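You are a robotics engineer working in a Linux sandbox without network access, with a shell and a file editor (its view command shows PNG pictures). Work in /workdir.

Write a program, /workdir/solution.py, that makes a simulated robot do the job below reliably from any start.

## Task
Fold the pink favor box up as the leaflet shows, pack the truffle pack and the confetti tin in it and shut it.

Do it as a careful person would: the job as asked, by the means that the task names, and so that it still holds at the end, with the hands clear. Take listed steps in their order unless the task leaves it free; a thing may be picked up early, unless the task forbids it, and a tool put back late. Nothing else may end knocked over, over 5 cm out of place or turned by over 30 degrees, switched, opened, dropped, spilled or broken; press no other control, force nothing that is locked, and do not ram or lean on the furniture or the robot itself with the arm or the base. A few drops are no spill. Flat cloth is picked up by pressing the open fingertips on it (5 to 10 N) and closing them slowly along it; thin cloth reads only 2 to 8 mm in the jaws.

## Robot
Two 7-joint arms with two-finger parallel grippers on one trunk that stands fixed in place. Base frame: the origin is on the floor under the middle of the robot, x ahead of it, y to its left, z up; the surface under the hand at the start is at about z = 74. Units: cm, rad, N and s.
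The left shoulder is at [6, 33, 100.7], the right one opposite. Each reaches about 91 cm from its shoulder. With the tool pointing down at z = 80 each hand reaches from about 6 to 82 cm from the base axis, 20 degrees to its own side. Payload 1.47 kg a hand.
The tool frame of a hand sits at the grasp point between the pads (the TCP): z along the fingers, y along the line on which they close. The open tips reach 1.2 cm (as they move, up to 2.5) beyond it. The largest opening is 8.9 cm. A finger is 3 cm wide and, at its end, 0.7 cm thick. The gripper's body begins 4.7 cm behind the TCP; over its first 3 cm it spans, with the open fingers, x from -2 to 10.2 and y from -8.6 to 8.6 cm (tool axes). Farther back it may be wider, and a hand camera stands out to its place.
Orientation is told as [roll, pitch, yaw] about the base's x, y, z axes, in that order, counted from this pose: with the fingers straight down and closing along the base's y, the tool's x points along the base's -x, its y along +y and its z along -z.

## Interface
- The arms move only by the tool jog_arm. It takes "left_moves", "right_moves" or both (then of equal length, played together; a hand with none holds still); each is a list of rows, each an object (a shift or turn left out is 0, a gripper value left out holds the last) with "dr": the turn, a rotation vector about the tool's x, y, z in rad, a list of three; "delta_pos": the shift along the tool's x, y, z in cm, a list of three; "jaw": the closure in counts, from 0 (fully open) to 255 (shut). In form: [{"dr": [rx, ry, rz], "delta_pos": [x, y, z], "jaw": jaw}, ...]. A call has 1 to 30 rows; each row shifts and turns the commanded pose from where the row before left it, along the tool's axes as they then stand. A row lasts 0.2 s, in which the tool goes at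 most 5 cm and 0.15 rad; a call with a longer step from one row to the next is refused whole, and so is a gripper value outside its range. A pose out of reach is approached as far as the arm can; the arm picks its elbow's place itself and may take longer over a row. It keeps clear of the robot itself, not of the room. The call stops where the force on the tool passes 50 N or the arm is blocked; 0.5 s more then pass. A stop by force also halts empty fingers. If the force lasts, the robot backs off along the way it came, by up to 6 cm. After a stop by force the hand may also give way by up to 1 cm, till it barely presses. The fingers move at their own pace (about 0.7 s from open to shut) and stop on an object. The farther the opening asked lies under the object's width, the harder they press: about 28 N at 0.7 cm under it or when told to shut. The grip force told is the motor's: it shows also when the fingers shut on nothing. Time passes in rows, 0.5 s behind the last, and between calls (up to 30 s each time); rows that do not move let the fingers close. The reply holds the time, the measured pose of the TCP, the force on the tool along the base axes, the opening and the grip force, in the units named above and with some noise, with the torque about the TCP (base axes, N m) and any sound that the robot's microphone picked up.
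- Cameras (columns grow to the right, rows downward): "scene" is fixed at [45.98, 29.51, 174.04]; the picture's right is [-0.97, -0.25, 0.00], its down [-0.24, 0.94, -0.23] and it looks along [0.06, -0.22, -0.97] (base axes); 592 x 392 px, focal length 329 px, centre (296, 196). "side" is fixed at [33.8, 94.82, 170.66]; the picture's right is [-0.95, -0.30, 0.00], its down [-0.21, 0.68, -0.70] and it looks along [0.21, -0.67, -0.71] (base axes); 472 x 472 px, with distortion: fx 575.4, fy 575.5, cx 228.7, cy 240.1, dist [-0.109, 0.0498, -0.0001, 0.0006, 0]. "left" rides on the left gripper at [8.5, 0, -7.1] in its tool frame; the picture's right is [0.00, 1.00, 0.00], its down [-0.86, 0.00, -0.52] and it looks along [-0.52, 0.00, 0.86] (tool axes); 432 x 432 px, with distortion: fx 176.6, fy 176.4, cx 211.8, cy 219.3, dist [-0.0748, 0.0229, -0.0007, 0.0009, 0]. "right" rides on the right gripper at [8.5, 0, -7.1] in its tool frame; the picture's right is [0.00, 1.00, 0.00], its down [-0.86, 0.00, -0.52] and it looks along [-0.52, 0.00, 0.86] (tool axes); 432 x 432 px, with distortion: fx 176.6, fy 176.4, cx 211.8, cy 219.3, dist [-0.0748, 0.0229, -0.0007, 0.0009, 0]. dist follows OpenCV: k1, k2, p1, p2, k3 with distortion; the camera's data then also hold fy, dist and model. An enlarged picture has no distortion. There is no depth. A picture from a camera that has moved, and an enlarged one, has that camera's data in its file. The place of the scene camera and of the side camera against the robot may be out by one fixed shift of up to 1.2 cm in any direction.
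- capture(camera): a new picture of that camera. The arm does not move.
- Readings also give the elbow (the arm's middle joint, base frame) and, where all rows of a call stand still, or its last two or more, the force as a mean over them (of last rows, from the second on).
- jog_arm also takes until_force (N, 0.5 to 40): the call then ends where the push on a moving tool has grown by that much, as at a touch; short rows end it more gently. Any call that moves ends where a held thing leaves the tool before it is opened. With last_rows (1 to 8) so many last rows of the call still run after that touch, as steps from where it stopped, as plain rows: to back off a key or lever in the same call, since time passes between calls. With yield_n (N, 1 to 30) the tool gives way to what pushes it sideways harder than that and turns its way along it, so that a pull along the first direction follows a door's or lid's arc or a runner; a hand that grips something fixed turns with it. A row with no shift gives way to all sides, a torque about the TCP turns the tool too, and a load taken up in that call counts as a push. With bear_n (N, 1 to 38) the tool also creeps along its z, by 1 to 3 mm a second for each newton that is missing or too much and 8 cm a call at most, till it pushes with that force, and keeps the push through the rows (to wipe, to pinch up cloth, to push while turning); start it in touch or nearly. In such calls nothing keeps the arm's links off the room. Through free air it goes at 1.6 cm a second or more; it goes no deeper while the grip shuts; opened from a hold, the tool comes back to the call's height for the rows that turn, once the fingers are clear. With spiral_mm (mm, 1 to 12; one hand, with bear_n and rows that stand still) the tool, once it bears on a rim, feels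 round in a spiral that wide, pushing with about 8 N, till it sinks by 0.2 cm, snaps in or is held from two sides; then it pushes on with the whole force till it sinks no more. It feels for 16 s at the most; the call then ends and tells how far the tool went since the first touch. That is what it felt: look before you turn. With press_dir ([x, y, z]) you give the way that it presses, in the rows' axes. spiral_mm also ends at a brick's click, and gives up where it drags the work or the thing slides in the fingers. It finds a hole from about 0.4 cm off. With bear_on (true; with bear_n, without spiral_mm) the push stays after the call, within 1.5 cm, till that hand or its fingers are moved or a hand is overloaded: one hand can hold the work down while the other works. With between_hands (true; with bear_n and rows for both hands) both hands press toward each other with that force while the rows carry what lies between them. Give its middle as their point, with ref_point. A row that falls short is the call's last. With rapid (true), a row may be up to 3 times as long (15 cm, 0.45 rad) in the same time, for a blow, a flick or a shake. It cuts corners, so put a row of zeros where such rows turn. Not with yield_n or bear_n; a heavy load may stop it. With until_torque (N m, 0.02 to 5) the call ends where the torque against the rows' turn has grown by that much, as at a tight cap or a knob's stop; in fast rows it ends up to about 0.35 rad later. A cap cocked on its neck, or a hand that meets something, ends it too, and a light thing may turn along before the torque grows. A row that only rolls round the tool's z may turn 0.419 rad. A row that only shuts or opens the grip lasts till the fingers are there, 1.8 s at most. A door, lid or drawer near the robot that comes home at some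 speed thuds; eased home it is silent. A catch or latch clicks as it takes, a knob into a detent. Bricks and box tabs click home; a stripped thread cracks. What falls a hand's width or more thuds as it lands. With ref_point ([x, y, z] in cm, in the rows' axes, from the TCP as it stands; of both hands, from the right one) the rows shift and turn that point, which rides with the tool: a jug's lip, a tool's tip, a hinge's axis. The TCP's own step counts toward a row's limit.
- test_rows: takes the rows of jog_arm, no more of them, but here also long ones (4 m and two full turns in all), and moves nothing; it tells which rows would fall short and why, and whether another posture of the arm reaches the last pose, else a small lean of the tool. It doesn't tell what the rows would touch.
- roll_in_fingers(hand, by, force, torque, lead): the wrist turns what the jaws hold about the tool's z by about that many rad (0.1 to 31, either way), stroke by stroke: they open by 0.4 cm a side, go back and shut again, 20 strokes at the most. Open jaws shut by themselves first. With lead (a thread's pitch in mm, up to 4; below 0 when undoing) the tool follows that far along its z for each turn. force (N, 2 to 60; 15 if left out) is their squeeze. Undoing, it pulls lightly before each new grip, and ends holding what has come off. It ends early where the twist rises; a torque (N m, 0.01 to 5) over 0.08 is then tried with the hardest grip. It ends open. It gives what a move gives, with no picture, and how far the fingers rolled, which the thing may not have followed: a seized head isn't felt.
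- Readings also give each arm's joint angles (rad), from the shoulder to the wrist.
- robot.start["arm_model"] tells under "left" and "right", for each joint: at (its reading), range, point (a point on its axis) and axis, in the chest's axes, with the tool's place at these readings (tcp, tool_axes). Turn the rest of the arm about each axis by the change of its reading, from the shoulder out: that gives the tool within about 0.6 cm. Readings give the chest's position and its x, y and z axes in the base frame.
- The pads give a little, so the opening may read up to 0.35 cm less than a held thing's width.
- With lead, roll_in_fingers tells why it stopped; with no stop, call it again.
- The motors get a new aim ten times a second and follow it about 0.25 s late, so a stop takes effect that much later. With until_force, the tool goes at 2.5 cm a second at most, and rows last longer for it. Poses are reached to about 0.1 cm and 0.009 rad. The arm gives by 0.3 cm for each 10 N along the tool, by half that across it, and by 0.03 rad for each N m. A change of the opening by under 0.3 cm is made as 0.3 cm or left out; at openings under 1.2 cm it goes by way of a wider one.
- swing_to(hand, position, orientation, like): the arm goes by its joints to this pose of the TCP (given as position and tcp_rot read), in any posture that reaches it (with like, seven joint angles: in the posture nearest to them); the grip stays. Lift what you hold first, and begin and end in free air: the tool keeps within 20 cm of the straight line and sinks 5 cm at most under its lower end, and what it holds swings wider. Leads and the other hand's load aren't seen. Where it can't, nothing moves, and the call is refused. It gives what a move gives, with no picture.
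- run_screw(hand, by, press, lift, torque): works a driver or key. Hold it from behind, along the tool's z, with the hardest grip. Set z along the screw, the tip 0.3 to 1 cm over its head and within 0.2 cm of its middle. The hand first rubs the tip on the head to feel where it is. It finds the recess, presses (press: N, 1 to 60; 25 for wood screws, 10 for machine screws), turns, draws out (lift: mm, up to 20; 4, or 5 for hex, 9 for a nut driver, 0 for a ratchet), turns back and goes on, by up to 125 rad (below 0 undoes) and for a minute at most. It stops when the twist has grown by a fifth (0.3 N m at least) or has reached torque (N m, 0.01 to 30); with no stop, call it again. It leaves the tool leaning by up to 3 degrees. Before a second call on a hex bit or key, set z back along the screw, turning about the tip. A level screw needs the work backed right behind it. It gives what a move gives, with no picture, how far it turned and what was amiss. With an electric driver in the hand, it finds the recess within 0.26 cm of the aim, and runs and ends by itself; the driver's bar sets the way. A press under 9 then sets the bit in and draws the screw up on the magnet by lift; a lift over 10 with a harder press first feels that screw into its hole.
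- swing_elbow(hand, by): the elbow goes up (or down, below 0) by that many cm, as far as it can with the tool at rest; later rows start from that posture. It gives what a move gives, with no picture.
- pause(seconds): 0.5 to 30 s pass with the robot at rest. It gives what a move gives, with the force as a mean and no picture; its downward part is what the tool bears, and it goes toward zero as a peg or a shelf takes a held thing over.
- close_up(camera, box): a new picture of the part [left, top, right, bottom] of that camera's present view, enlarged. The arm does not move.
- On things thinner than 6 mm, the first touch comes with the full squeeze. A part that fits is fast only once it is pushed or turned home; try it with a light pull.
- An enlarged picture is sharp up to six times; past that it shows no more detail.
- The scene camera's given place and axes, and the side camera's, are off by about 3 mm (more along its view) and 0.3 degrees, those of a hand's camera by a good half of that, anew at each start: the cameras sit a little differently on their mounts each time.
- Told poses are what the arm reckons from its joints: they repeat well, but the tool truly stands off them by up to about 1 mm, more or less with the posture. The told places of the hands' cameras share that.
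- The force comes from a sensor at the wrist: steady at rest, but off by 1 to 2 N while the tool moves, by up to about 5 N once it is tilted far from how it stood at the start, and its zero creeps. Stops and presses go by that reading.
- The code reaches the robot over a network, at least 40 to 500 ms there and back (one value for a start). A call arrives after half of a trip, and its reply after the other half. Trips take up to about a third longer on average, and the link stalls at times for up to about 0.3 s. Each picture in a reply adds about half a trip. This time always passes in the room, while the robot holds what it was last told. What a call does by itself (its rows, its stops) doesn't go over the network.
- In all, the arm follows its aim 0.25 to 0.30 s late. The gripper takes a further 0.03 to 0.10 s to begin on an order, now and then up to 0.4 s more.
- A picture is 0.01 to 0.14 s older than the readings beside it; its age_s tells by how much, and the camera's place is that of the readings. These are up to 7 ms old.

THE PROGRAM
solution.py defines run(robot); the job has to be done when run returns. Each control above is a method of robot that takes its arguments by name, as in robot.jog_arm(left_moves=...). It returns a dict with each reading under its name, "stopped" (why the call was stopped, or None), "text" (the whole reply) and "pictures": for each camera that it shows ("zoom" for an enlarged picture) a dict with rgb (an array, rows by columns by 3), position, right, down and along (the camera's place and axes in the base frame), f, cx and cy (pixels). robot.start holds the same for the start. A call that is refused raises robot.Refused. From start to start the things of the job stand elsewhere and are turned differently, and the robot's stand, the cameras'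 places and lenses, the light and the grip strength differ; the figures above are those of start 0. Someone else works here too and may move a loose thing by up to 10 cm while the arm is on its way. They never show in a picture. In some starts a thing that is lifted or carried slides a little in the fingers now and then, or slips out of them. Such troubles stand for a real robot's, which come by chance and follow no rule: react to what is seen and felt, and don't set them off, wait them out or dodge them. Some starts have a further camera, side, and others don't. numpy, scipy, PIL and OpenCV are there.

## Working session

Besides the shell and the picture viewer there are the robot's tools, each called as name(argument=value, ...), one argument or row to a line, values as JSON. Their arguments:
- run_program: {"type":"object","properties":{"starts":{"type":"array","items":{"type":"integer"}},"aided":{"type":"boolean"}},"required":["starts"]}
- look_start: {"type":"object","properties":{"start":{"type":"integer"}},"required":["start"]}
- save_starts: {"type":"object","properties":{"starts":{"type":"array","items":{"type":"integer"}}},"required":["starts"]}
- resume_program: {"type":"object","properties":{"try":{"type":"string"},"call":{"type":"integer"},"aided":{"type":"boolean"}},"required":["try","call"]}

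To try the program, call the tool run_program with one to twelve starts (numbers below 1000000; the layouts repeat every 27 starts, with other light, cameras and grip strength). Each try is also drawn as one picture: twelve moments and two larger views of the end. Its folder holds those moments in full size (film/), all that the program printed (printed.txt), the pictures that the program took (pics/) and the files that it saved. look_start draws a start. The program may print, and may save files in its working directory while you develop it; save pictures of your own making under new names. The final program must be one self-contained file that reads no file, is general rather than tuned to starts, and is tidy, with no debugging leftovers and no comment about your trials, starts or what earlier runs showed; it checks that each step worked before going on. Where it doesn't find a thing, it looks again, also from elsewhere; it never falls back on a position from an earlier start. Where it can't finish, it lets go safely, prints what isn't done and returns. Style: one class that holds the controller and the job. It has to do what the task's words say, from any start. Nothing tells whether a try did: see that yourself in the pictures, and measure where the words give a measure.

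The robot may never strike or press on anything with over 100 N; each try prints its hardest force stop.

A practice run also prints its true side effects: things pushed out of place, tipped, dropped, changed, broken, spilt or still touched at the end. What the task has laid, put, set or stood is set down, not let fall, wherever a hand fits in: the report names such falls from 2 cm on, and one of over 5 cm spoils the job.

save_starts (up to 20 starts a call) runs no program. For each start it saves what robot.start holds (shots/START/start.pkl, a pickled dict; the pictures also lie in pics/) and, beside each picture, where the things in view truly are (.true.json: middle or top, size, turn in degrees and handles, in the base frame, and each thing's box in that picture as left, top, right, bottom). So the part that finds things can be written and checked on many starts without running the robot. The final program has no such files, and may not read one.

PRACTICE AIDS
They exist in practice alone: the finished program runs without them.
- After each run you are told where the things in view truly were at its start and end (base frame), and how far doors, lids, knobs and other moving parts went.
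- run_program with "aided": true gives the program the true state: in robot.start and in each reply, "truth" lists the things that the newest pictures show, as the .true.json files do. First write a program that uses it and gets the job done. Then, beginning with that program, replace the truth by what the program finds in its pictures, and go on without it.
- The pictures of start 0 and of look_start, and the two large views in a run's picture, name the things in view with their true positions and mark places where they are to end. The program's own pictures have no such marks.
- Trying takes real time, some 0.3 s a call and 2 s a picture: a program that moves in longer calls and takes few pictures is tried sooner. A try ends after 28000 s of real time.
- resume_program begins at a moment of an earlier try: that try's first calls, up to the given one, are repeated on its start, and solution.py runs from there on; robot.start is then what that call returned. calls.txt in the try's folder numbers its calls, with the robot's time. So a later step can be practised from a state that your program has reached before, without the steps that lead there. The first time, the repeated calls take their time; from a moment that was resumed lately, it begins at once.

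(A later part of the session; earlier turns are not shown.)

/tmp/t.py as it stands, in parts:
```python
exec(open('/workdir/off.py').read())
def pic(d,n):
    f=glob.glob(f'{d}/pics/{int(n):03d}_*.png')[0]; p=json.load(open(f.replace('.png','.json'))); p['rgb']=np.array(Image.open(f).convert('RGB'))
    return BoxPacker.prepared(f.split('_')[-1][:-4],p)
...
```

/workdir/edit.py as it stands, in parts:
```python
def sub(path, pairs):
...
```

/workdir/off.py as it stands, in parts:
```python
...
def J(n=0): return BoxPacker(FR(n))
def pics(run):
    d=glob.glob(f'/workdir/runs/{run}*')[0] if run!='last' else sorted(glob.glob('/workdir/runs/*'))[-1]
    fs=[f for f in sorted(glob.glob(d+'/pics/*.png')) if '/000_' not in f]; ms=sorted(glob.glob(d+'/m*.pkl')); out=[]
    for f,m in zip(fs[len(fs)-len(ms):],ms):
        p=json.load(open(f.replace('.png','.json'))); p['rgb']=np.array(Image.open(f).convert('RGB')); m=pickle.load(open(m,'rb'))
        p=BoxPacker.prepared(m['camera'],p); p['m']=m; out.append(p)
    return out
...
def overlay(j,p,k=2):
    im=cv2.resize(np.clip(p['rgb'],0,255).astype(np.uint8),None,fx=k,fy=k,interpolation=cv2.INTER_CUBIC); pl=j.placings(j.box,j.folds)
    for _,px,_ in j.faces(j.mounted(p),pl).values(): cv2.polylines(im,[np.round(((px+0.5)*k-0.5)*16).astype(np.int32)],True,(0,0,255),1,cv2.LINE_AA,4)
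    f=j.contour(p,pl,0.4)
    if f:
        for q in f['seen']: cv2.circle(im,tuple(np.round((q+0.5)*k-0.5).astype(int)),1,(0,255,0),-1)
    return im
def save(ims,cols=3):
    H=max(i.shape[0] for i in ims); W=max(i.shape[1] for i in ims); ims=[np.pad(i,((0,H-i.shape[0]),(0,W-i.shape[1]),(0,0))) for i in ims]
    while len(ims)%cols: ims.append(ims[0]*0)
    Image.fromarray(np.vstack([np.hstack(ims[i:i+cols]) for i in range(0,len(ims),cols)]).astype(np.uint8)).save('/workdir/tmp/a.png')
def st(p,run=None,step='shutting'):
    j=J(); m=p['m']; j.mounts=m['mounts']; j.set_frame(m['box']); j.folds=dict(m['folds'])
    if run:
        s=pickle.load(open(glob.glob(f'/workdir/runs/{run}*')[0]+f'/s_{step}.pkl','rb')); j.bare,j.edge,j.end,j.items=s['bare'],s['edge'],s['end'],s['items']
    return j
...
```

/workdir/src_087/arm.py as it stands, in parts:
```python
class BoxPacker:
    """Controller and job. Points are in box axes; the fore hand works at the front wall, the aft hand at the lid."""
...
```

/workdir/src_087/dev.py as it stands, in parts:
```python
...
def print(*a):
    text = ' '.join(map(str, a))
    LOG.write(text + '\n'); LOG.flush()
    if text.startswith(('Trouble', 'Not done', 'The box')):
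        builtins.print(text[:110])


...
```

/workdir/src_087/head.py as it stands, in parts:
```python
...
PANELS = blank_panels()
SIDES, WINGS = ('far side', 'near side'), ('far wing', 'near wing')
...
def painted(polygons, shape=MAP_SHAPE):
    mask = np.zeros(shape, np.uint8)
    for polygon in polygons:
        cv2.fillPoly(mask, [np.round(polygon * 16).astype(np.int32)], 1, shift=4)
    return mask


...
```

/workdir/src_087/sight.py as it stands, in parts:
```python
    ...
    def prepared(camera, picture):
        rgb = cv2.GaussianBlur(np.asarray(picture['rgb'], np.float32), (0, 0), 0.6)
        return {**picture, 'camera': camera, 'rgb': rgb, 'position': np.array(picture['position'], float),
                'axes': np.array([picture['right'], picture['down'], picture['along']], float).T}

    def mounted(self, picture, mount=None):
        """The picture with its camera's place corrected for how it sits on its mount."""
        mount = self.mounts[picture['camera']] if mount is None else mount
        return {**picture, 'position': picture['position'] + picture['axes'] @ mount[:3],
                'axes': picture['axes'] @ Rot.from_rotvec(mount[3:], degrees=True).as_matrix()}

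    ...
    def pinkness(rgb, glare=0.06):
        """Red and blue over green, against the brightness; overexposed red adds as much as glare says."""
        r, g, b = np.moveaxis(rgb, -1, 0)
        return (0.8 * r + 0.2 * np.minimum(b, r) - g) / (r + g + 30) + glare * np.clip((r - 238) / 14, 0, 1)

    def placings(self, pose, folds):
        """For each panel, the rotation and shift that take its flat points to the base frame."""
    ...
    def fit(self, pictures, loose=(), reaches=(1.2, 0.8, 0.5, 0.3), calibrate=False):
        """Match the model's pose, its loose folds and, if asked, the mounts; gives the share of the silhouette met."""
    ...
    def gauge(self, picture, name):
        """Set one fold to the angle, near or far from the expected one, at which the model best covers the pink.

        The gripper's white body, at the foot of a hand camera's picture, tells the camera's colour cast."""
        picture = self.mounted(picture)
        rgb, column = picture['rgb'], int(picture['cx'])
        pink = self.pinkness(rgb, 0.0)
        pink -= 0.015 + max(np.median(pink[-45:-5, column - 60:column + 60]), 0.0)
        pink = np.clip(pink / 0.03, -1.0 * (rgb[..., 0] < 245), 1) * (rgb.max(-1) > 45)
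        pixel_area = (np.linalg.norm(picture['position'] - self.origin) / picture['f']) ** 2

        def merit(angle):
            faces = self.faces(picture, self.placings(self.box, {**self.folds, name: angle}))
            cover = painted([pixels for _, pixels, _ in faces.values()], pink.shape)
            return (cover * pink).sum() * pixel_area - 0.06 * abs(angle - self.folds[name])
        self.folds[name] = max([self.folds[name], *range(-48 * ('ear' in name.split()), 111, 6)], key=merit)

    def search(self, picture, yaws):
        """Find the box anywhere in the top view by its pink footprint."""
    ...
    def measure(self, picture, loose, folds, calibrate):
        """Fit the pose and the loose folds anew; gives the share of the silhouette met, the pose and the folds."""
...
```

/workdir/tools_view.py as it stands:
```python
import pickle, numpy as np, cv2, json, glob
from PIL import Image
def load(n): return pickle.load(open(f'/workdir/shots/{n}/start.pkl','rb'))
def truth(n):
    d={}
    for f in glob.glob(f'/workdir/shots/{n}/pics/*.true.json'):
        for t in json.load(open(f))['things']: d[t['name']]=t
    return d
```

View /workdir/tmp/a.png

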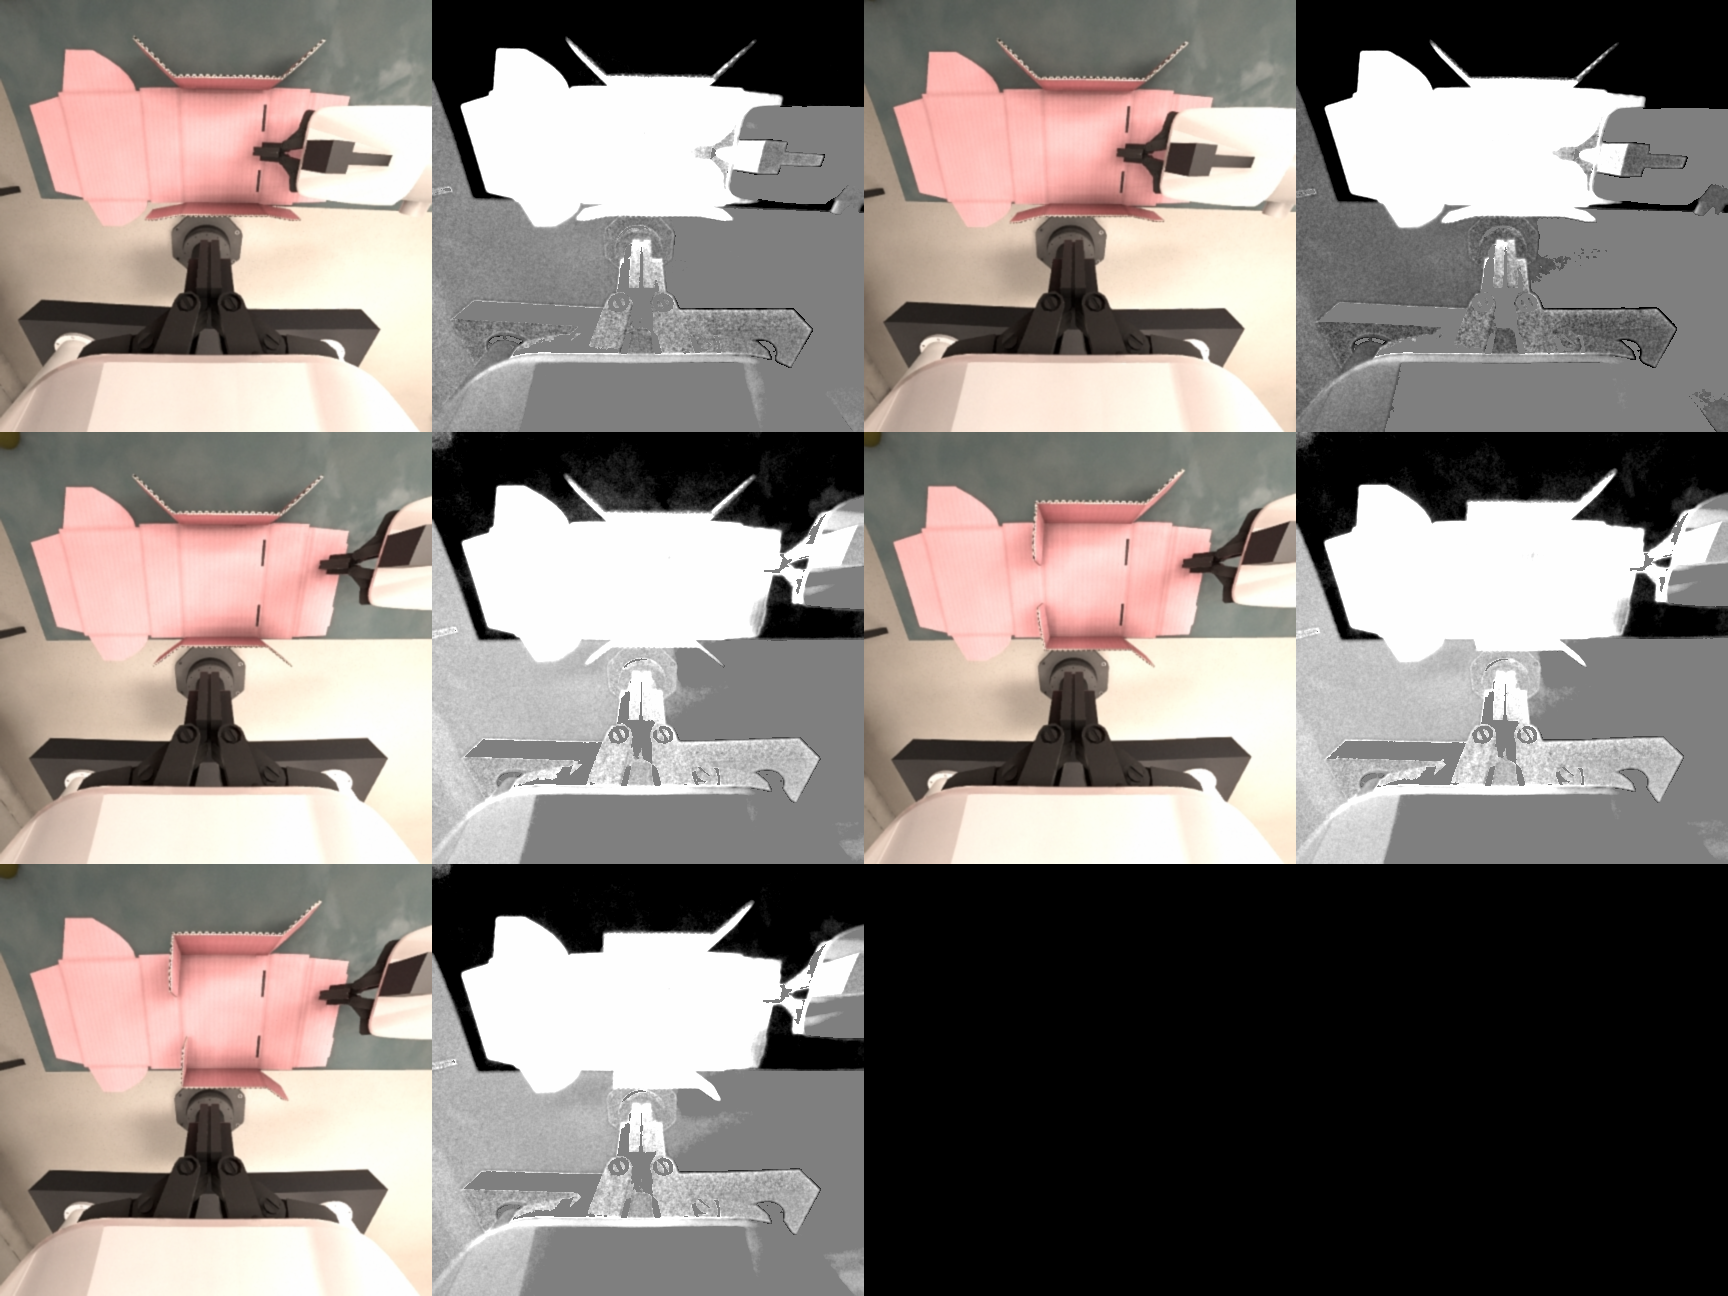

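```bash
cd /workdir && cat reg.py; cat src/dev.py; for d in runs/0[5-8]*; do n=$(ls $d/m*.pkl 2>/dev/null | wc -l); [ $n -gt 0 ] && echo -n "$(basename $d):$n "; done; nproc
```

```text
# replays every logged locate of some runs with the present code and compares with the truth
from off import *
NAMES={'far side':'right side','near side':'left side','far wing':'right lid wing','near wing':'left lid wing','flap':'lid flap','back':'back wall','front':'front wall','inner':'inner wall','lid':'lid'}
for s,t in (('far','right'),('near','left')):
    for e in ('front','back'): NAMES[f'{s} {e} ear']=f'{t} {e} ear'
SHORT={'FS':'far side','NS':'near side','FW':'far wing','NW':'near wing','FFE':'far front ear','NFE':'near front ear','FBE':'far back ear','NBE':'near back ear','I':'inner','L':'lid'}
for run in sys.argv[1:]:
    P=pics(run); d=glob.glob(f'/workdir/runs/{run}*')[0]; step=''; worst=[]; mets=[]
    for l in open(d+'/log.txt'):
        if ' == ' in l: step=l.split(' == ')[1].strip()
        m=re.search(r'see#(\d+)(!*) \S+ ([^:]*):',l)
        if not m or m.group(2): continue
        i=int(m.group(1)); p=P[i]; keys=[w.split('=')[0] for w in m.group(3).split()]
        loose=[SHORT.get(k) or ({'F':'front' if 'front' in step else 'flap','B':'base' if 'FW' in keys else 'back'}[k]) for k in keys]
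        j=st(p); j.folds.setdefault('base',0); T=p['m']['truth']
        held=(step=='the ears' or step=='the front wall' or (step=='the sides' and mets and mets[-1][1]==step) or ('flap' in step and 'back' not in loose))
        if held: j.touch={'a':1}
        if 'flap' in step and held and not j.folds['base']: j.folds['base']=8.
        j.look=lambda *a,**k:p; j.find_box=lambda *a:None
        f=j.fit; j.fit=lambda *a,**k:(setattr(j,'met',f(*a,**k)),j.met)[1]
        try: j.locate(p['camera'],loose)
        except RuntimeError as e: print(run,i,'TROUBLE',e); continue
        mets.append((round(j.met,2),step)); e=err(j,tpose(p))
        mir=j.mirror<0
        def true(n):
            k=NAMES[n]
            if mir: k=k.replace('left','X').replace('right','left').replace('X','right')
            return T['pink favor box '+k]['now']
        bad=[(n,round(j.folds[n]),round(true(n))) for n in loose if n in NAMES and 'pink favor box '+NAMES[n] in T and abs(j.folds[n]-true(n))>(14 if 'ear' in n or n=='inner' else 8)]
        if bad or np.abs(e*(1,1,.3)).max()>0.5: print(run,i,step[:12],round(j.met,2),e,bad)
    print(run,'n',len(mets),'lowest',sorted(mets)[:2])


np.set_printoptions(suppress=True, precision=2, linewidth=160)


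import builtins, json
JOINTS = open('joints.txt', 'a')
LOG = open('log.txt', 'a')


def print(*a):
    text = ' '.join(map(str, a))
    LOG.write(text + '\n'); LOG.flush()
    if text.startswith(('Trouble', 'Not done', 'The box')):
        builtins.print(text[:110])


class Dev(BoxPacker):
    def __init__(self, robot):
        self.truth, self.shown, self.count = {}, {}, 0
        if 'arm_model' not in robot.start:
            robot.start.update(MODEL)
        super().__init__(robot)
        self.note(robot.start)

    def note(self, reply):
        for line in re.findall('heard:.*', reply.get('text', '')):
            print('      SOUND', line[:100])
        if reply.get('stopped') and 'as much as' not in reply['stopped']:
            print('      STOP', reply['stopped'][:150])
        if 'out of reach' in reply.get('text', ''):
            print('      REACH', reply['text'][:300])
        if 'left_joint angles' in reply:
            import inspect
            st = [f.function for f in inspect.stack(0)[1:7] if f.function not in ('note', 'move', 'go', 'attempt', 'run')]
            JOINTS.write(f"{reply['time_s']} {'<'.join(st)} {json.dumps([reply[h + '_joint angles'] for h in HANDS] + [np.round(reply[h + '_contact_force'], 1).tolist() for h in HANDS], separators=(',', ':'))}\n"); JOINTS.flush()
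        for thing in reply.get('truth') or []:
            self.truth[thing['name']] = thing
        return super().note(reply)

    def picture(self, camera, *a):
        p = super().picture(camera, *a)
        self.count += 1
        import pickle
        pickle.dump(dict(camera=camera, truth=self.truth, box=self.box, folds=self.folds, mounts=self.mounts, t=self.reading['time_s']), open('m%03d.pkl' % self.count, 'wb'))
        return p

    def fit(self, *a, **k):
        self.met = super().fit(*a, **k)
        return self.met

    def locate(self, hand, loose=(), *a, **k):
        n = self.count
        p = super().locate(hand, loose, *a, **k)
        self.show(f"see#{self.count - 1}{'!' * (self.count - n - 1)} {self.met:.2f} " + ' '.join(f"{''.join(w[0] for w in x.split()).upper()}={self.folds[x]:.0f}" for x in loose))
        return p

    def take(self, hand, name, camera, grasp, *a):
        print(f"   take {name[:3]} at {self.items[name][0]} true {self.truth.get(name, {}).get('centre')} cam {camera:.0f} {grasp}")
        return super().take(hand, name, camera, grasp, *a)

    def insist(self, hand, waypoint):
        super().insist(hand, waypoint)
        self.show(f'peak F {np.round(self.force(hand))}', hand if 'pink favor box' in self.truth else None)

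    def is_shut(self, hand):
        r = super().is_shut(hand)
        self.show(f"shut? {r} {self.met:.2f} B={self.folds['back']:.0f} L={self.folds['lid']:.0f}")
        return r

    def spot(self, picture, name, height=0.0):
        r = super().spot(picture, name, height)
        if height:
            t = self.truth.get(name, {})
            print(f"   spot {name[:3]} h {height:.1f} {r[0]} at {self.local(np.array([*r[1], 74]))[:2]} {r[2]:.0f} true {self.local(np.array(t.get('centre', (0, 0, 0))))} {t.get('yaw')} tilt {t.get('tilt')}")
        return r

    def restore(self, blob):
        import pickle, zlib, base64
        state = pickle.loads(zlib.decompress(base64.b64decode(blob)))
        self.__dict__.update(state)
        self.set_frame(self.box)

    def calibrate(self):
        super().calibrate()
        self.show(f'calibrated {self.met:.2f} pose {self.box} edge {self.edge} end {self.end}')

    def steps(self):
        def logged(text, step):
            def go():
                import pickle
                pickle.dump({k: getattr(self, k) for k in ('box', 'folds', 'mounts', 'items', 'edge', 'end', 'bare', 'clicks', 'width', 'arms', 'chest', 'bent')}, open('s_%s.pkl' % text.split()[-1], 'wb'))
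                print(f"{self.reading['time_s']:.0f}s == {text}")
                step()
            return go
        return [(t, logged(t, s)) for t, s in super().steps()][self.part]

    part = slice(None)

    def true_pose(self):
        b = self.truth['pink favor box']
        return np.array([*b['centre'][:2], b['yaw']])

    def state(self):
        if 'pink favor box' not in self.truth:
            return ''
        short = lambda n: ''.join(w[0] for w in n[15:].split()) + ('d' if n.endswith(' lid') else '')
        new = {k: v['now'] for k, v in sorted(self.truth.items()) if 'now' in v and abs(v['now'] - self.shown.get(k, 0)) > 0.9}
        self.shown.update(new)
        d = self.box - self.true_pose(); d[2] = (d[2] + 180) % 360 - 180
        return ' '.join(f'{short(k)}={v:.0f}' for k, v in new.items()) + f" err {d} tilt {self.truth['pink favor box']['tilt']}"

    def show(self, label, cam=None):
        if cam:
            self.picture(cam)
        print(f"{self.reading['time_s']:.0f}s {label}: {self.state()}")

    def feel(self, label, hand):
        p, r = self.pose(hand)
        print(f"   {label} {hand} tip {self.local(p + r[:, 2] * tip_reach(self.opening(hand)))} F {self.force(hand)} w {self.opening(hand)}")

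MODEL = {'arm_model': {'left': {'at': [-0.4597, 0.132, -0.245, 1.6343, 0.034, 1.3811, 2.4333], 'range': [[-3.0543, 3.0543], [-2.0246, 2.0595], [-3.0543, 3.0543], [-0.0524, 3.159], [-3.0543, 3.0543], [-1.6581, 3.1067], [-3.0543, 3.0543]], 'point': [[6.0, 33.0, 0.0], [6.0, 33.0, 0.0], [9.45, 34.71, 29.05], [13.41, 38.09, 28.38], [40.22, 60.75, 29.47], [40.22, 60.75, 29.47], [45.98, 65.68, 19.75]], 'axis': [[0.0, 0.0, -1.0], [-0.4437, 0.8962, 0.0], [-0.1179, -0.0584, -0.9913], [-0.646, 0.7627, 0.0319], [-0.7452, -0.6391, 0.1902], [-0.6512, 0.7589, -0.0014], [0.0004, 0.0022, 1.0]], 'tcp': [45.98, 65.64, 4.77], 'tool_axes': [[-1.0, -0.001, 0.0004], [-0.001, 1.0, -0.0022], [-0.0004, -0.0022, -1.0]]}, 'right': {'at': [1.3643, -0.6206, -0.7952, 2.1543, -0.4313, 1.4615, -2.4194], 'range': [[-3.0543, 3.0543], [-2.0246, 2.0595], [-3.0543, 3.0543], [-0.0524, 3.159], [-3.0543, 3.0543], [-1.6581, 3.1067], [-3.0543, 3.0543]], 'point': [[6.0, -33.0, 0.0], [6.0, -33.0, 0.0], [2.51, -49.68, 23.84], [6.79, -47.52, 25.97], [35.06, -26.95, 29.26], [35.06, -26.95, 29.26], [40.77, -21.93, 19.56]], 'axis': [[0.0, 0.0, 1.0], [-0.9788, 0.2049, 0.0], [-0.1192, -0.5692, 0.8135], [-0.5663, 0.712, 0.4152], [0.7463, 0.6567, -0.1085], [-0.6607, 0.7507, -0.0005], [0.0007, 0.0, -1.0]], 'tcp': [40.78, -21.93, 4.58], 'tool_axes': [[-1.0, 0.0005, -0.0007], [0.0005, 1.0, 0.0], [0.0007, 0.0, -1.0]]}}, 'chest position': [0.01, -0.0, 100.71]}
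050_start12:9 050_start15:9 050_start18:5 050_start21:3 050_start4:9 050_start6:9 051_start21:20 051_start24:18 051_start9:20 052_start20:56 053_start0:48 053_start12:49 053_start21:50 053_start4:37 053_start6:48 053_start9:51 054_start1:32 054_start11:32 054_start13:23 054_start14:32 054_start2:32 054_start5:34 054_start7:32 054_start8:21 055_start0:20 056_start0:5 057_start0:3 058_start4:22 059_start4:4 060_start1:55 060_start13:39 060_start17:24 060_start2:51 060_start4:73 060_start8:51 061_start13:5 062_start13:1 063_start10:48 063_start13:52 063_start17:60 063_start3:37 063_start5:20 063_start7:33 064_start10:51 064_start11:53 064_start14:51 064_start3:49 064_start5:49 064_start7:53 065_start15:57 065_start16:57 065_start18:51 065_start19:59 065_start22:49 065_start23:49 066_start23:12 067_start23:5 068_start23:18 069_start23:18 070_start23:18 072_start26:26 073_start26:13 074_start26:20 075_start26:16 076_start26:50 077_start44:37 079_start2:13 082_start98:18 085_start48:10 086_start48:3 2
```

```bash
cd /workdir && (time python3 reg.py 053_start0 053_start12 053_start21 053_start4 053_start6 053_start9 060_start1 060_start13 060_start17 060_start2 060_start4 060_start8 > /tmp/old1.txt 2>&1) 2>&1 | grep real & cd /workdir && python3 reg.py 063_start10 063_start13 063_start17 063_start3 064_start11 064_start14 064_start5 064_start7 065_start15 065_start16 065_start18 065_start19 065_start22 065_start23 076_start26 077_start44 > /tmp/old2.txt 2>&1; wait; wc -l /tmp/old?.txt; cut -c1-170 /tmp/old2.txt | head -70
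```

```text
real	1m11.860s
  30 /tmp/old1.txt
  19 /tmp/old2.txt
  49 total
063_start10 n 20 lowest [(np.float64(0.67), 'the back wall, wings and flap'), (np.float64(0.69), 'the back wall, wings and flap')]
063_start13 n 25 lowest [(np.float64(0.61), 'the back wall, wings and flap'), (np.float64(0.63), 'the back wall, wings and flap')]
063_start17 17 the sides 0.8 [0.   0.02 0.21] [('near side', 50, 0)]
063_start17 25 the ears 0.78 [ 0.05 -0.04  0.24] [('near back ear', 6, 94)]
063_start17 n 32 lowest [(np.float64(0.69), 'the back wall, wings and flap'), (np.float64(0.7), 'the back wall, wings and flap')]
063_start3 n 17 lowest [(np.float64(0.82), 'the front wall'), (np.float64(0.82), 'the front wall')]
064_start11 n 28 lowest [(np.float64(0.65), 'the back wall, wings and flap'), (np.float64(0.67), 'the back wall, wings and flap')]
064_start14 n 26 lowest [(np.float64(0.61), 'the back wall, wings and flap'), (np.float64(0.62), 'the back wall, wings and flap')]
064_start5 n 26 lowest [(np.float64(0.64), 'the back wall, wings and flap'), (np.float64(0.65), 'the back wall, wings and flap')]
064_start7 n 27 lowest [(np.float64(0.64), 'laying the blank out'), (np.float64(0.66), 'the back wall, wings and flap')]
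065_start15 n 29 lowest [(np.float64(0.62), 'the back wall, wings and flap'), (np.float64(0.62), 'the back wall, wings and flap')]
065_start16 n 31 lowest [(np.float64(0.68), 'the back wall, wings and flap'), (np.float64(0.72), 'the back wall, wings and flap')]
065_start18 n 27 lowest [(np.float64(0.64), 'the back wall, wings and flap'), (np.float64(0.64), 'the back wall, wings and flap')]
065_start19 n 28 lowest [(np.float64(0.69), 'the back wall, wings and flap'), (np.float64(0.7), 'the back wall, wings and flap')]
065_start22 n 27 lowest [(np.float64(0.67), 'the back wall, wings and flap'), (np.float64(0.68), 'the back wall, wings and flap')]
065_start23 n 25 lowest [(np.float64(0.65), 'the back wall, wings and flap'), (np.float64(0.66), 'the back wall, wings and flap')]
076_start26 n 13 lowest [(np.float64(0.86), 'the ears'), (np.float64(0.86), 'the sides')]
077_start44 19 the front wa 0.8 [ 0.08 -0.05  0.5 ] [('inner', 47, 30)]
077_start44 n 16 lowest [(np.float64(0.74), 'the front wall'), (np.float64(0.8), 'the front wall')]
```

```bash
cd /workdir && python3 - <<'E'
from edit import sub
sub('src/sight.py',[('''        The gripper's white body, at the foot of a hand camera's picture, tells the camera's colour cast."""
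        picture = self.mounted(picture)
        rgb, column = picture['rgb'], int(picture['cx'])
        pink = self.pinkness(rgb, 0.0)
        pink -= 0.015 + max(np.median(pink[-45:-5, column - 60:column + 60]), 0.0)
        pink = np.clip(pink / 0.03, -1.0 * (rgb[..., 0] < 245), 1) * (rgb.max(-1) > 45)
        pixel_area = (np.linalg.norm(picture['position'] - self.origin) / picture['f']) ** 2

        def merit(angle):
            faces = self.faces(picture, self.placings(self.box, {**self.folds, name: angle}))
            cover = painted([pixels for _, pixels, _ in faces.values()], pink.shape)
            return (cover * pink).sum() * pixel_area - 0.06 * abs(angle - self.folds[name])
        self.folds[name] = max([self.folds[name], *range(-48 * ('ear' in name.split()), 111, 6)], key=merit)
''','''        Pink is what is pinker than both the ground round the panel and the gripper's white body, which lies at the
        foot of a hand camera's picture and tells its colour cast."""
        picture = self.mounted(picture)
        rgb, column = picture['rgb'], int(picture['cx'])
        angles = np.array([self.folds[name], *range(-48 * ('ear' in name.split()), 111, 6)])
        models = [self.faces(picture, self.placings(self.box, {**self.folds, name: angle})) for angle in angles]
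        covers = np.array([painted([pixels for _, pixels, _ in faces.values()], rgb.shape[:2]) for faces in models]) > 0
        swept = covers.any(0)
        ground = ndimage.maximum_filter(swept & ~covers.all(0), 31) & ~ndimage.maximum_filter(swept, 9)
        pink = self.pinkness(rgb, 0.0)
        white = np.median(pink[-45:-5, column - 60:column + 60])
        pink -= 0.015 + max(white, np.percentile(pink[ground], 60) if ground.any() else 0.0, 0.0)
        pink = np.clip(pink / 0.03, -1.0 * (rgb[..., 0] < 245), 1) * (rgb.max(-1) > 45)
        pixel_area = (np.linalg.norm(picture['position'] - self.origin) / picture['f']) ** 2
        merits = (covers * pink).sum((1, 2)) * pixel_area - 0.06 * np.abs(angles - angles[0])
        self.folds[name] = angles[merits.argmax()]
''')])
E
cat > /tmp/t3.py <<'E'
exec(open('/workdir/off.py').read())
def pic(d,n):
    f=glob.glob(f'{d}/pics/{int(n):03d}_*.png')[0]; p=json.load(open(f.replace('.png','.json'))); p['rgb']=np.array(Image.open(f).convert('RGB'))
    return BoxPacker.prepared(f.split('_')[-1][:-4],p)
d='/workdir/runs/088_start125'; j=J(17); P=[pic(d,k) for k in (95,98,102,107,110,114)]
j.search(P[1],np.arange(-8,9,4.0)); j.fit([P[1]],reaches=(2.5,2.0,1.2,.8,.5)); print('calib',j.fit(P,calibrate=True),j.box)
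ims=[]
def go(n,loose,**exp):
    j.folds.update({k.replace('_',' '):v for k,v in exp.items()})
    p=pic(d,n); t=time.time(); r=j.measure(p,loose,dict(j.folds),False)
    print(n,round(r[0],2),r[1],{k:round(j.folds[k]) for k in loose},round(time.time()-t,2)); ims.append(overlay(j,p,1))
L=lambda name:[name]+[k for k in PANELS if PANELS[k][0]==name]
go(174,L('far side'),far_side=87.6); go(189,L('far side'),far_side=90)
go(230,L('near side'),near_side=87.6); go(241,L('near side'),near_side=90); go(253,L('near side'),near_side=90); go(324,L('near side'),near_side=90); go(338,L('near side'),near_side=90)
E=[*SIDES,'far back ear','near back ear']
go(351,E); go(374,E,far_back_ear=82,near_back_ear=82); go(386,E,near_back_ear=82); go(402,E,near_back_ear=82); go(595,E,near_back_ear=82)
save(ims,4)
E
python3 /tmp/t3.py; cp tmp/a.png tmp/b.png; python3 /tmp/t.py
```

```text
calib 0.827199001871491 [56.81 -3.03 -0.26]
174 0.91 [56.61 -2.93  2.14] {'far side': 86, 'far front ear': -13, 'far back ear': -12} 0.37
189 0.83 [56.57 -2.97  2.26] {'far side': 96, 'far front ear': -42, 'far back ear': -40} 0.35
230 0.83 [56.86 -3.02  1.46] {'near side': 85, 'near front ear': 0, 'near back ear': -12} 0.33
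241 0.83 [56.98 -3.09  1.13] {'near side': 86, 'near front ear': -13, 'near back ear': -15} 0.32
253 0.8 [57.1  -3.13  0.55] {'near side': 87, 'near front ear': -14, 'near back ear': -18} 0.31
324 0.85 [57.22 -3.19 -0.07] {'near side': 87, 'near front ear': -16, 'near back ear': -18} 0.31
338 0.88 [57.21 -3.15 -0.34] {'near side': 91, 'near front ear': -37, 'near back ear': -36} 0.34
351 0.85 [57.06 -3.12 -0.55] {'far side': 93, 'near side': 91, 'far back ear': -41, 'near back ear': -36} 0.36
374 0.85 [57.   -3.13 -0.45] {'far side': 84, 'near side': 85, 'far back ear': 76, 'near back ear': 82} 0.39
386 0.84 [57.02 -3.14 -0.43] {'far side': 84, 'near side': 74, 'far back ear': 75, 'near back ear': 93} 0.38
402 0.88 [57.02 -3.1  -0.49] {'far side': 84, 'near side': 75, 'far back ear': 74, 'near back ear': 90} 0.4
595 0.87 [57.   -3.09 -0.64] {'far side': 84, 'near side': 75, 'far back ear': 73, 'near back ear': 96} 0.39
calib 0.9473684210526315 [56.55 -2.84 -0.15]
179 0.91 [56.28 -2.77  2.47] {'far side': 85, 'far front ear': -9, 'far back ear': -9}
194 0.89 [56.21 -2.81  2.7 ] {'far side': 97, 'far front ear': -45, 'far back ear': -42}
233 0.66 [56.58 -2.87  1.52] {'far side': 97, 'far front ear': -46, 'far back ear': -42}
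308 0.89 [56.63 -2.87  1.15] {'near side': 90, 'near front ear': -37, 'near back ear': -35}
382 0.88 [56.65 -2.86  0.86] {'near side': 90, 'near front ear': -38, 'near back ear': -35}
454 0.88 [56.69 -2.85  0.58] {'near side': 90, 'near front ear': -37, 'near back ear': -35}
545 0.88 [56.7  -2.89  0.43] {'near side': 91, 'near front ear': -39, 'near back ear': -35}
```

View /workdir/tmp/b.png

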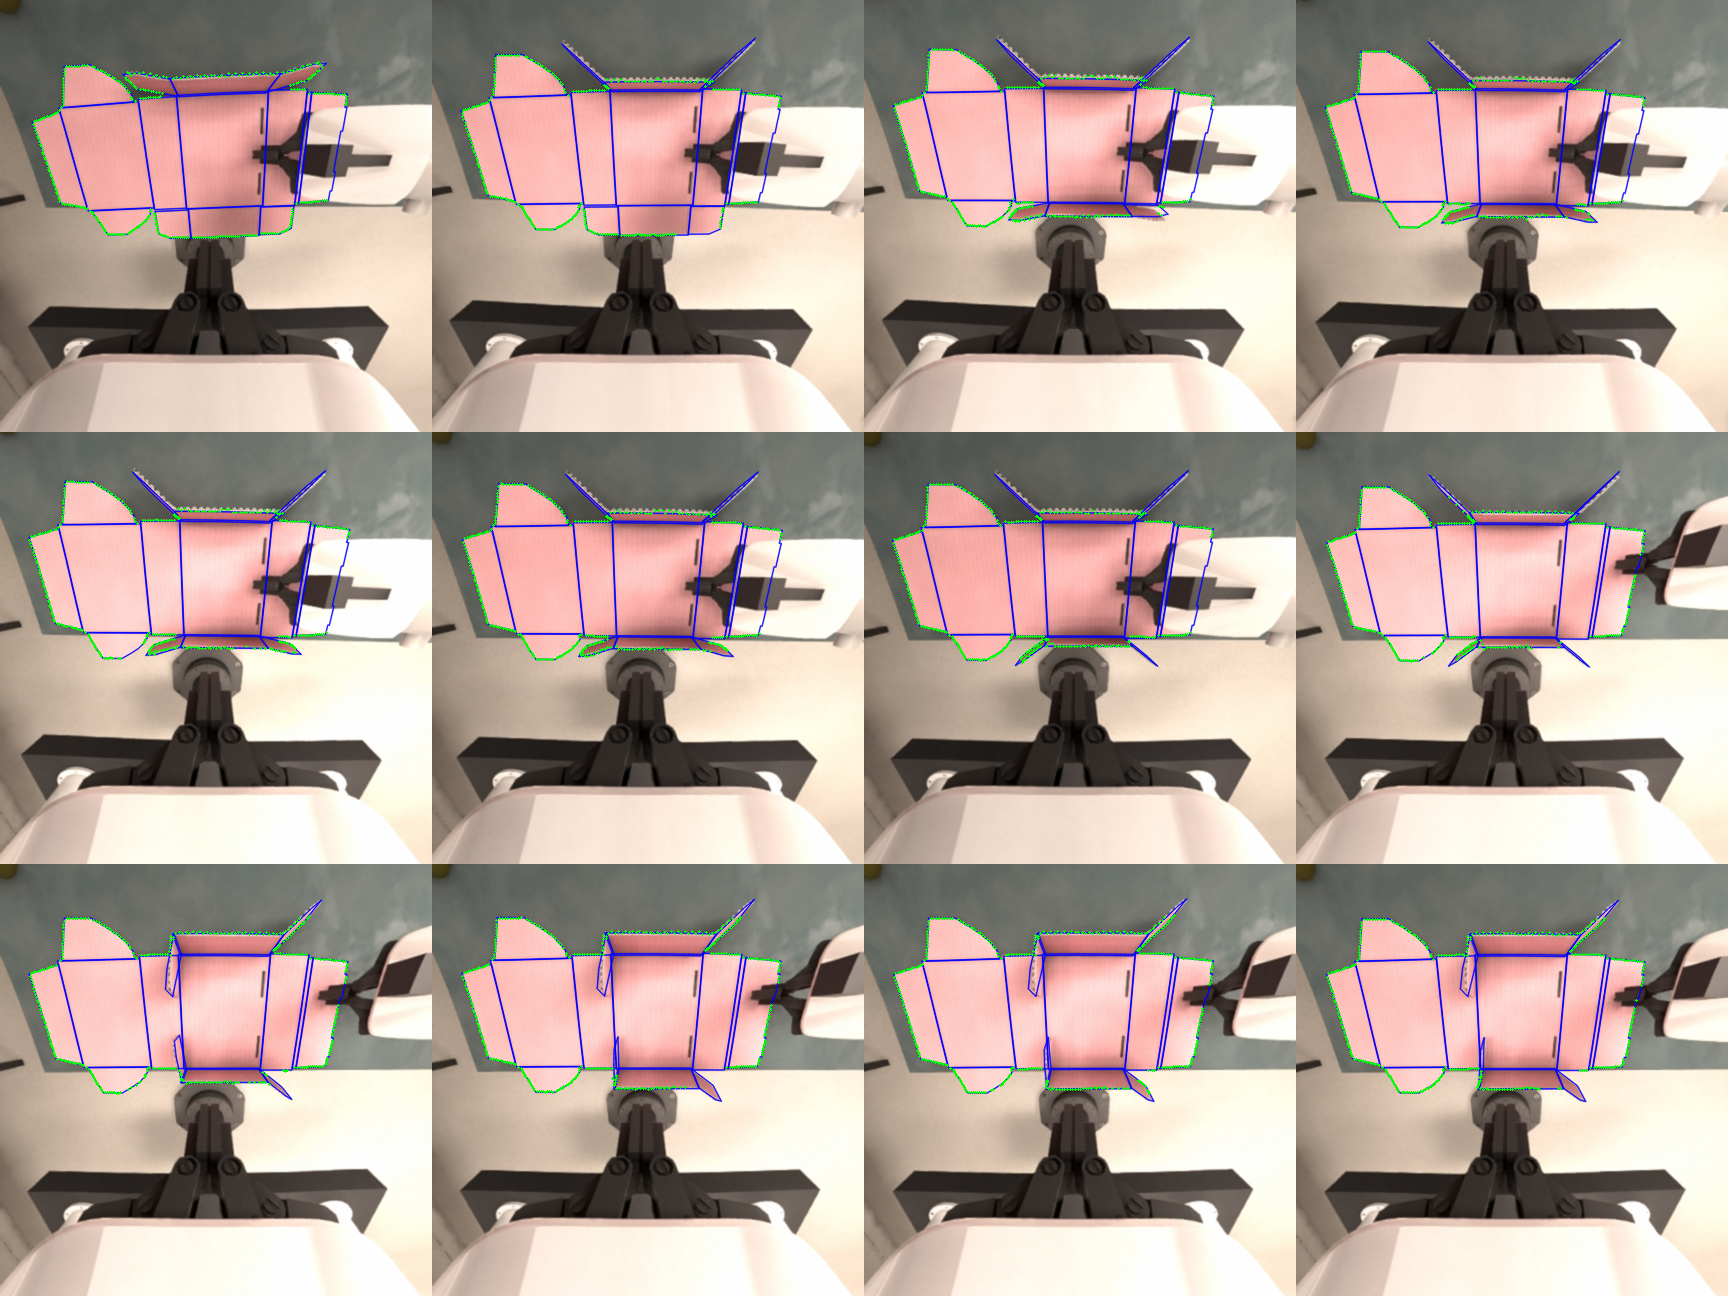

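```bash
cd /workdir && (python3 reg.py 053_start0 053_start12 053_start21 053_start4 053_start6 053_start9 060_start1 060_start13 060_start17 060_start2 060_start4 060_start8 > /tmp/new1.txt 2>&1 &  python3 reg.py 063_start10 063_start13 063_start17 063_start3 064_start11 064_start14 064_start5 064_start7 065_start15 065_start16 065_start18 065_start19 065_start22 065_start23 076_start26 077_start44 > /tmp/new2.txt 2>&1; wait); for k in 1 2; do echo OLD; grep -v lowest /tmp/old$k.txt | cut -c1-150; echo NEW;  grep -v lowest /tmp/new$k.txt | cut -c1-150; done; diff <(grep lowest /tmp/old1.txt /tmp/old2.txt -h) <(grep lowest /tmp/new1.txt /tmp/new2.txt -h) | cut -c1-150; grep -l "shut? False" runs/*/log.txt
```

```text
OLD
053_start12 16 the sides 0.85 [ 0.2  -0.1  -0.59] [('far front ear', 26, -38)]
053_start12 48 TROUBLE the box does not look as it should
053_start21 34 the back wal 0.65 [ 0.18 -0.18  0.21] [('near wing', 26, 7)]
053_start21 49 TROUBLE the box does not look as it should
053_start4 32 the back wal 0.67 [-0.03 -0.08  0.13] [('near wing', 8, 44)]
053_start4 34 the back wal 0.68 [ 0.04 -0.03 -0.66] [('near wing', 10, 44)]
053_start9 50 TROUBLE the box does not look as it should
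060_start1 38 the back wal 0.64 [0.15 0.03 0.37] [('near wing', 32, 6)]
060_start17 17 the sides 0.79 [ 0.04  0.02 -0.13] [('near side', 50, 0)]
060_start17 18 the sides 0.73 [ 0.02 -0.03 -0.35] [('near side', 50, 0)]
060_start17 19 the sides 0.8 [ 0.05 -0.02 -0.15] [('near side', 50, 0)]
060_start17 20 the sides 0.79 [ 0.01 -0.08 -0.39] [('near side', 49, 0)]
060_start17 22 the sides 0.8 [ 0.02 -0.08 -0.39] [('near side', 50, 0)]
060_start17 23 the sides 0.79 [ 0.02 -0.   -0.25] [('near side', 50, 0)]
060_start4 64 shutting 0.8 [ 0.06 -0.12 -0.27] [('back', 100, 88), ('lid', 79, 92)]
060_start4 67 shutting 0.82 [ 0.07 -0.43 -0.17] [('back', 98, 88), ('lid', 82, 92)]
060_start4 70 shutting 0.86 [ 0.04 -0.15 -0.52] [('back', 102, 88), ('lid', 76, 92)]
060_start8 34 the back wal 0.63 [ 0.22 -0.24 -0.07] [('near wing', 39, 0)]
NEW
053_start12 16 the sides 0.85 [ 0.2  -0.1  -0.59] [('far front ear', 26, -38)]
053_start12 48 TROUBLE the box does not look as it should
053_start21 34 the back wal 0.65 [ 0.18 -0.18  0.21] [('near wing', 26, 7)]
053_start21 49 TROUBLE the box does not look as it should
053_start4 32 the back wal 0.67 [-0.03 -0.08  0.13] [('near wing', 8, 44)]
053_start4 34 the back wal 0.68 [ 0.04 -0.03 -0.66] [('near wing', 10, 44)]
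053_start9 50 TROUBLE the box does not look as it should
060_start1 38 the back wal 0.64 [0.15 0.03 0.37] [('near wing', 32, 6)]
060_start17 17 the sides 0.79 [ 0.04  0.02 -0.13] [('near side', 50, 0)]
060_start17 18 the sides 0.73 [ 0.02 -0.03 -0.35] [('near side', 50, 0)]
060_start17 19 the sides 0.8 [ 0.05 -0.02 -0.15] [('near side', 50, 0)]
060_start17 20 the sides 0.79 [ 0.   -0.08 -0.39] [('near side', 50, 0)]
060_start17 22 the sides 0.8 [ 0.02 -0.08 -0.39] [('near side', 50, 0)]
060_start17 23 the sides 0.79 [ 0.02 -0.   -0.25] [('near side', 50, 0)]
060_start4 64 shutting 0.8 [ 0.06 -0.12 -0.27] [('back', 100, 88), ('lid', 79, 92)]
060_start4 67 shutting 0.82 [ 0.07 -0.43 -0.17] [('back', 98, 88), ('lid', 82, 92)]
060_start4 70 shutting 0.86 [ 0.04 -0.15 -0.52] [('back', 102, 88), ('lid', 76, 92)]
060_start8 34 the back wal 0.63 [ 0.22 -0.24 -0.07] [('near wing', 39, 0)]
OLD
063_start17 17 the sides 0.8 [0.   0.02 0.21] [('near side', 50, 0)]
063_start17 25 the ears 0.78 [ 0.05 -0.04  0.24] [('near back ear', 6, 94)]
077_start44 19 the front wa 0.8 [ 0.08 -0.05  0.5 ] [('inner', 47, 30)]
NEW
063_start17 17 the sides 0.8 [0.   0.02 0.21] [('near side', 50, 0)]
063_start17 25 the ears 0.78 [ 0.05 -0.04  0.24] [('near back ear', 6, 94)]
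077_start44 19 the front wa 0.8 [ 0.08 -0.05  0.5 ] [('inner', 47, 30)]
runs/060_start4/log.txt
runs/066_start23/log.txt
runs/068_start23/log.txt
```

```bash
cd /workdir && grep -n "see#2[3-7]" runs/063_start17/log.txt | cut -c1-200; cat > /tmp/t4.py <<'E'
exec(open('/workdir/off.py').read())
P=pics('063_start17'); ims=[]
for i in (17,24,25,26):
    p=P[i]; j=st(p); j.folds.setdefault('base',0); print(i,{k:round(v) for k,v in j.folds.items() if v})
    loose=['near side','near front ear','near back ear'] if i==17 else [*SIDES,'far back ear','near back ear']
    r=j.measure(p,loose,dict(j.folds),False); print(i,round(r[0],2),{k:round(j.folds[k]) for k in loose})
    ims+= [np.clip(p['rgb'],0,255).astype(np.uint8),overlay(j,p,1)]
save(ims,4)
E
python3 /tmp/t4.py
```

```text
18:439s see#23 0.69 FS=79 NS=48 FBE=78 NBE=6: lbe=83 ls=84 rbe=82 rs=80 err [ 0.09 -0.03  0.28] tilt 0
19:466s see#24 0.69 FS=78 NS=48 FBE=77 NBE=6: lbe=95 ls=72 err [ 0.06 -0.03  0.31] tilt 0
22:492s see#25 0.68 FS=78 NS=36 FBE=78 NBE=6:  err [ 0.05 -0.04  0.24] tilt 0
23:520s see#26 0.72 FS=78 NS=36 FBE=78 NBE=95: lbe=97 err [ 0.07 -0.05  0.24] tilt 0
24:548s see#27 0.69 FS=78 NS=36 FFE=-8 NFE=4:  err [ 0.06 -0.13  0.11] tilt 0
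17 {'far side': -2, 'near side': 49}
17 0.79 {'near side': 49, 'near front ear': 1, 'near back ear': -3}
24 {'far side': 79, 'far front ear': -8, 'far back ear': 78, 'near side': 48, 'near front ear': -13, 'near back ear': 82}
24 0.8 {'far side': 78, 'near side': 70, 'far back ear': 78, 'near back ear': 88}
25 {'far side': 78, 'far front ear': -8, 'far back ear': 77, 'near side': 48, 'near front ear': -13, 'near back ear': 6}
25 0.78 {'far side': 78, 'near side': 70, 'far back ear': 78, 'near back ear': 6}
26 {'far side': 78, 'far front ear': -8, 'far back ear': 78, 'near side': 36, 'near front ear': -13, 'near back ear': 82}
26 0.83 {'far side': 78, 'near side': 69, 'far back ear': 78, 'near back ear': 92}
```

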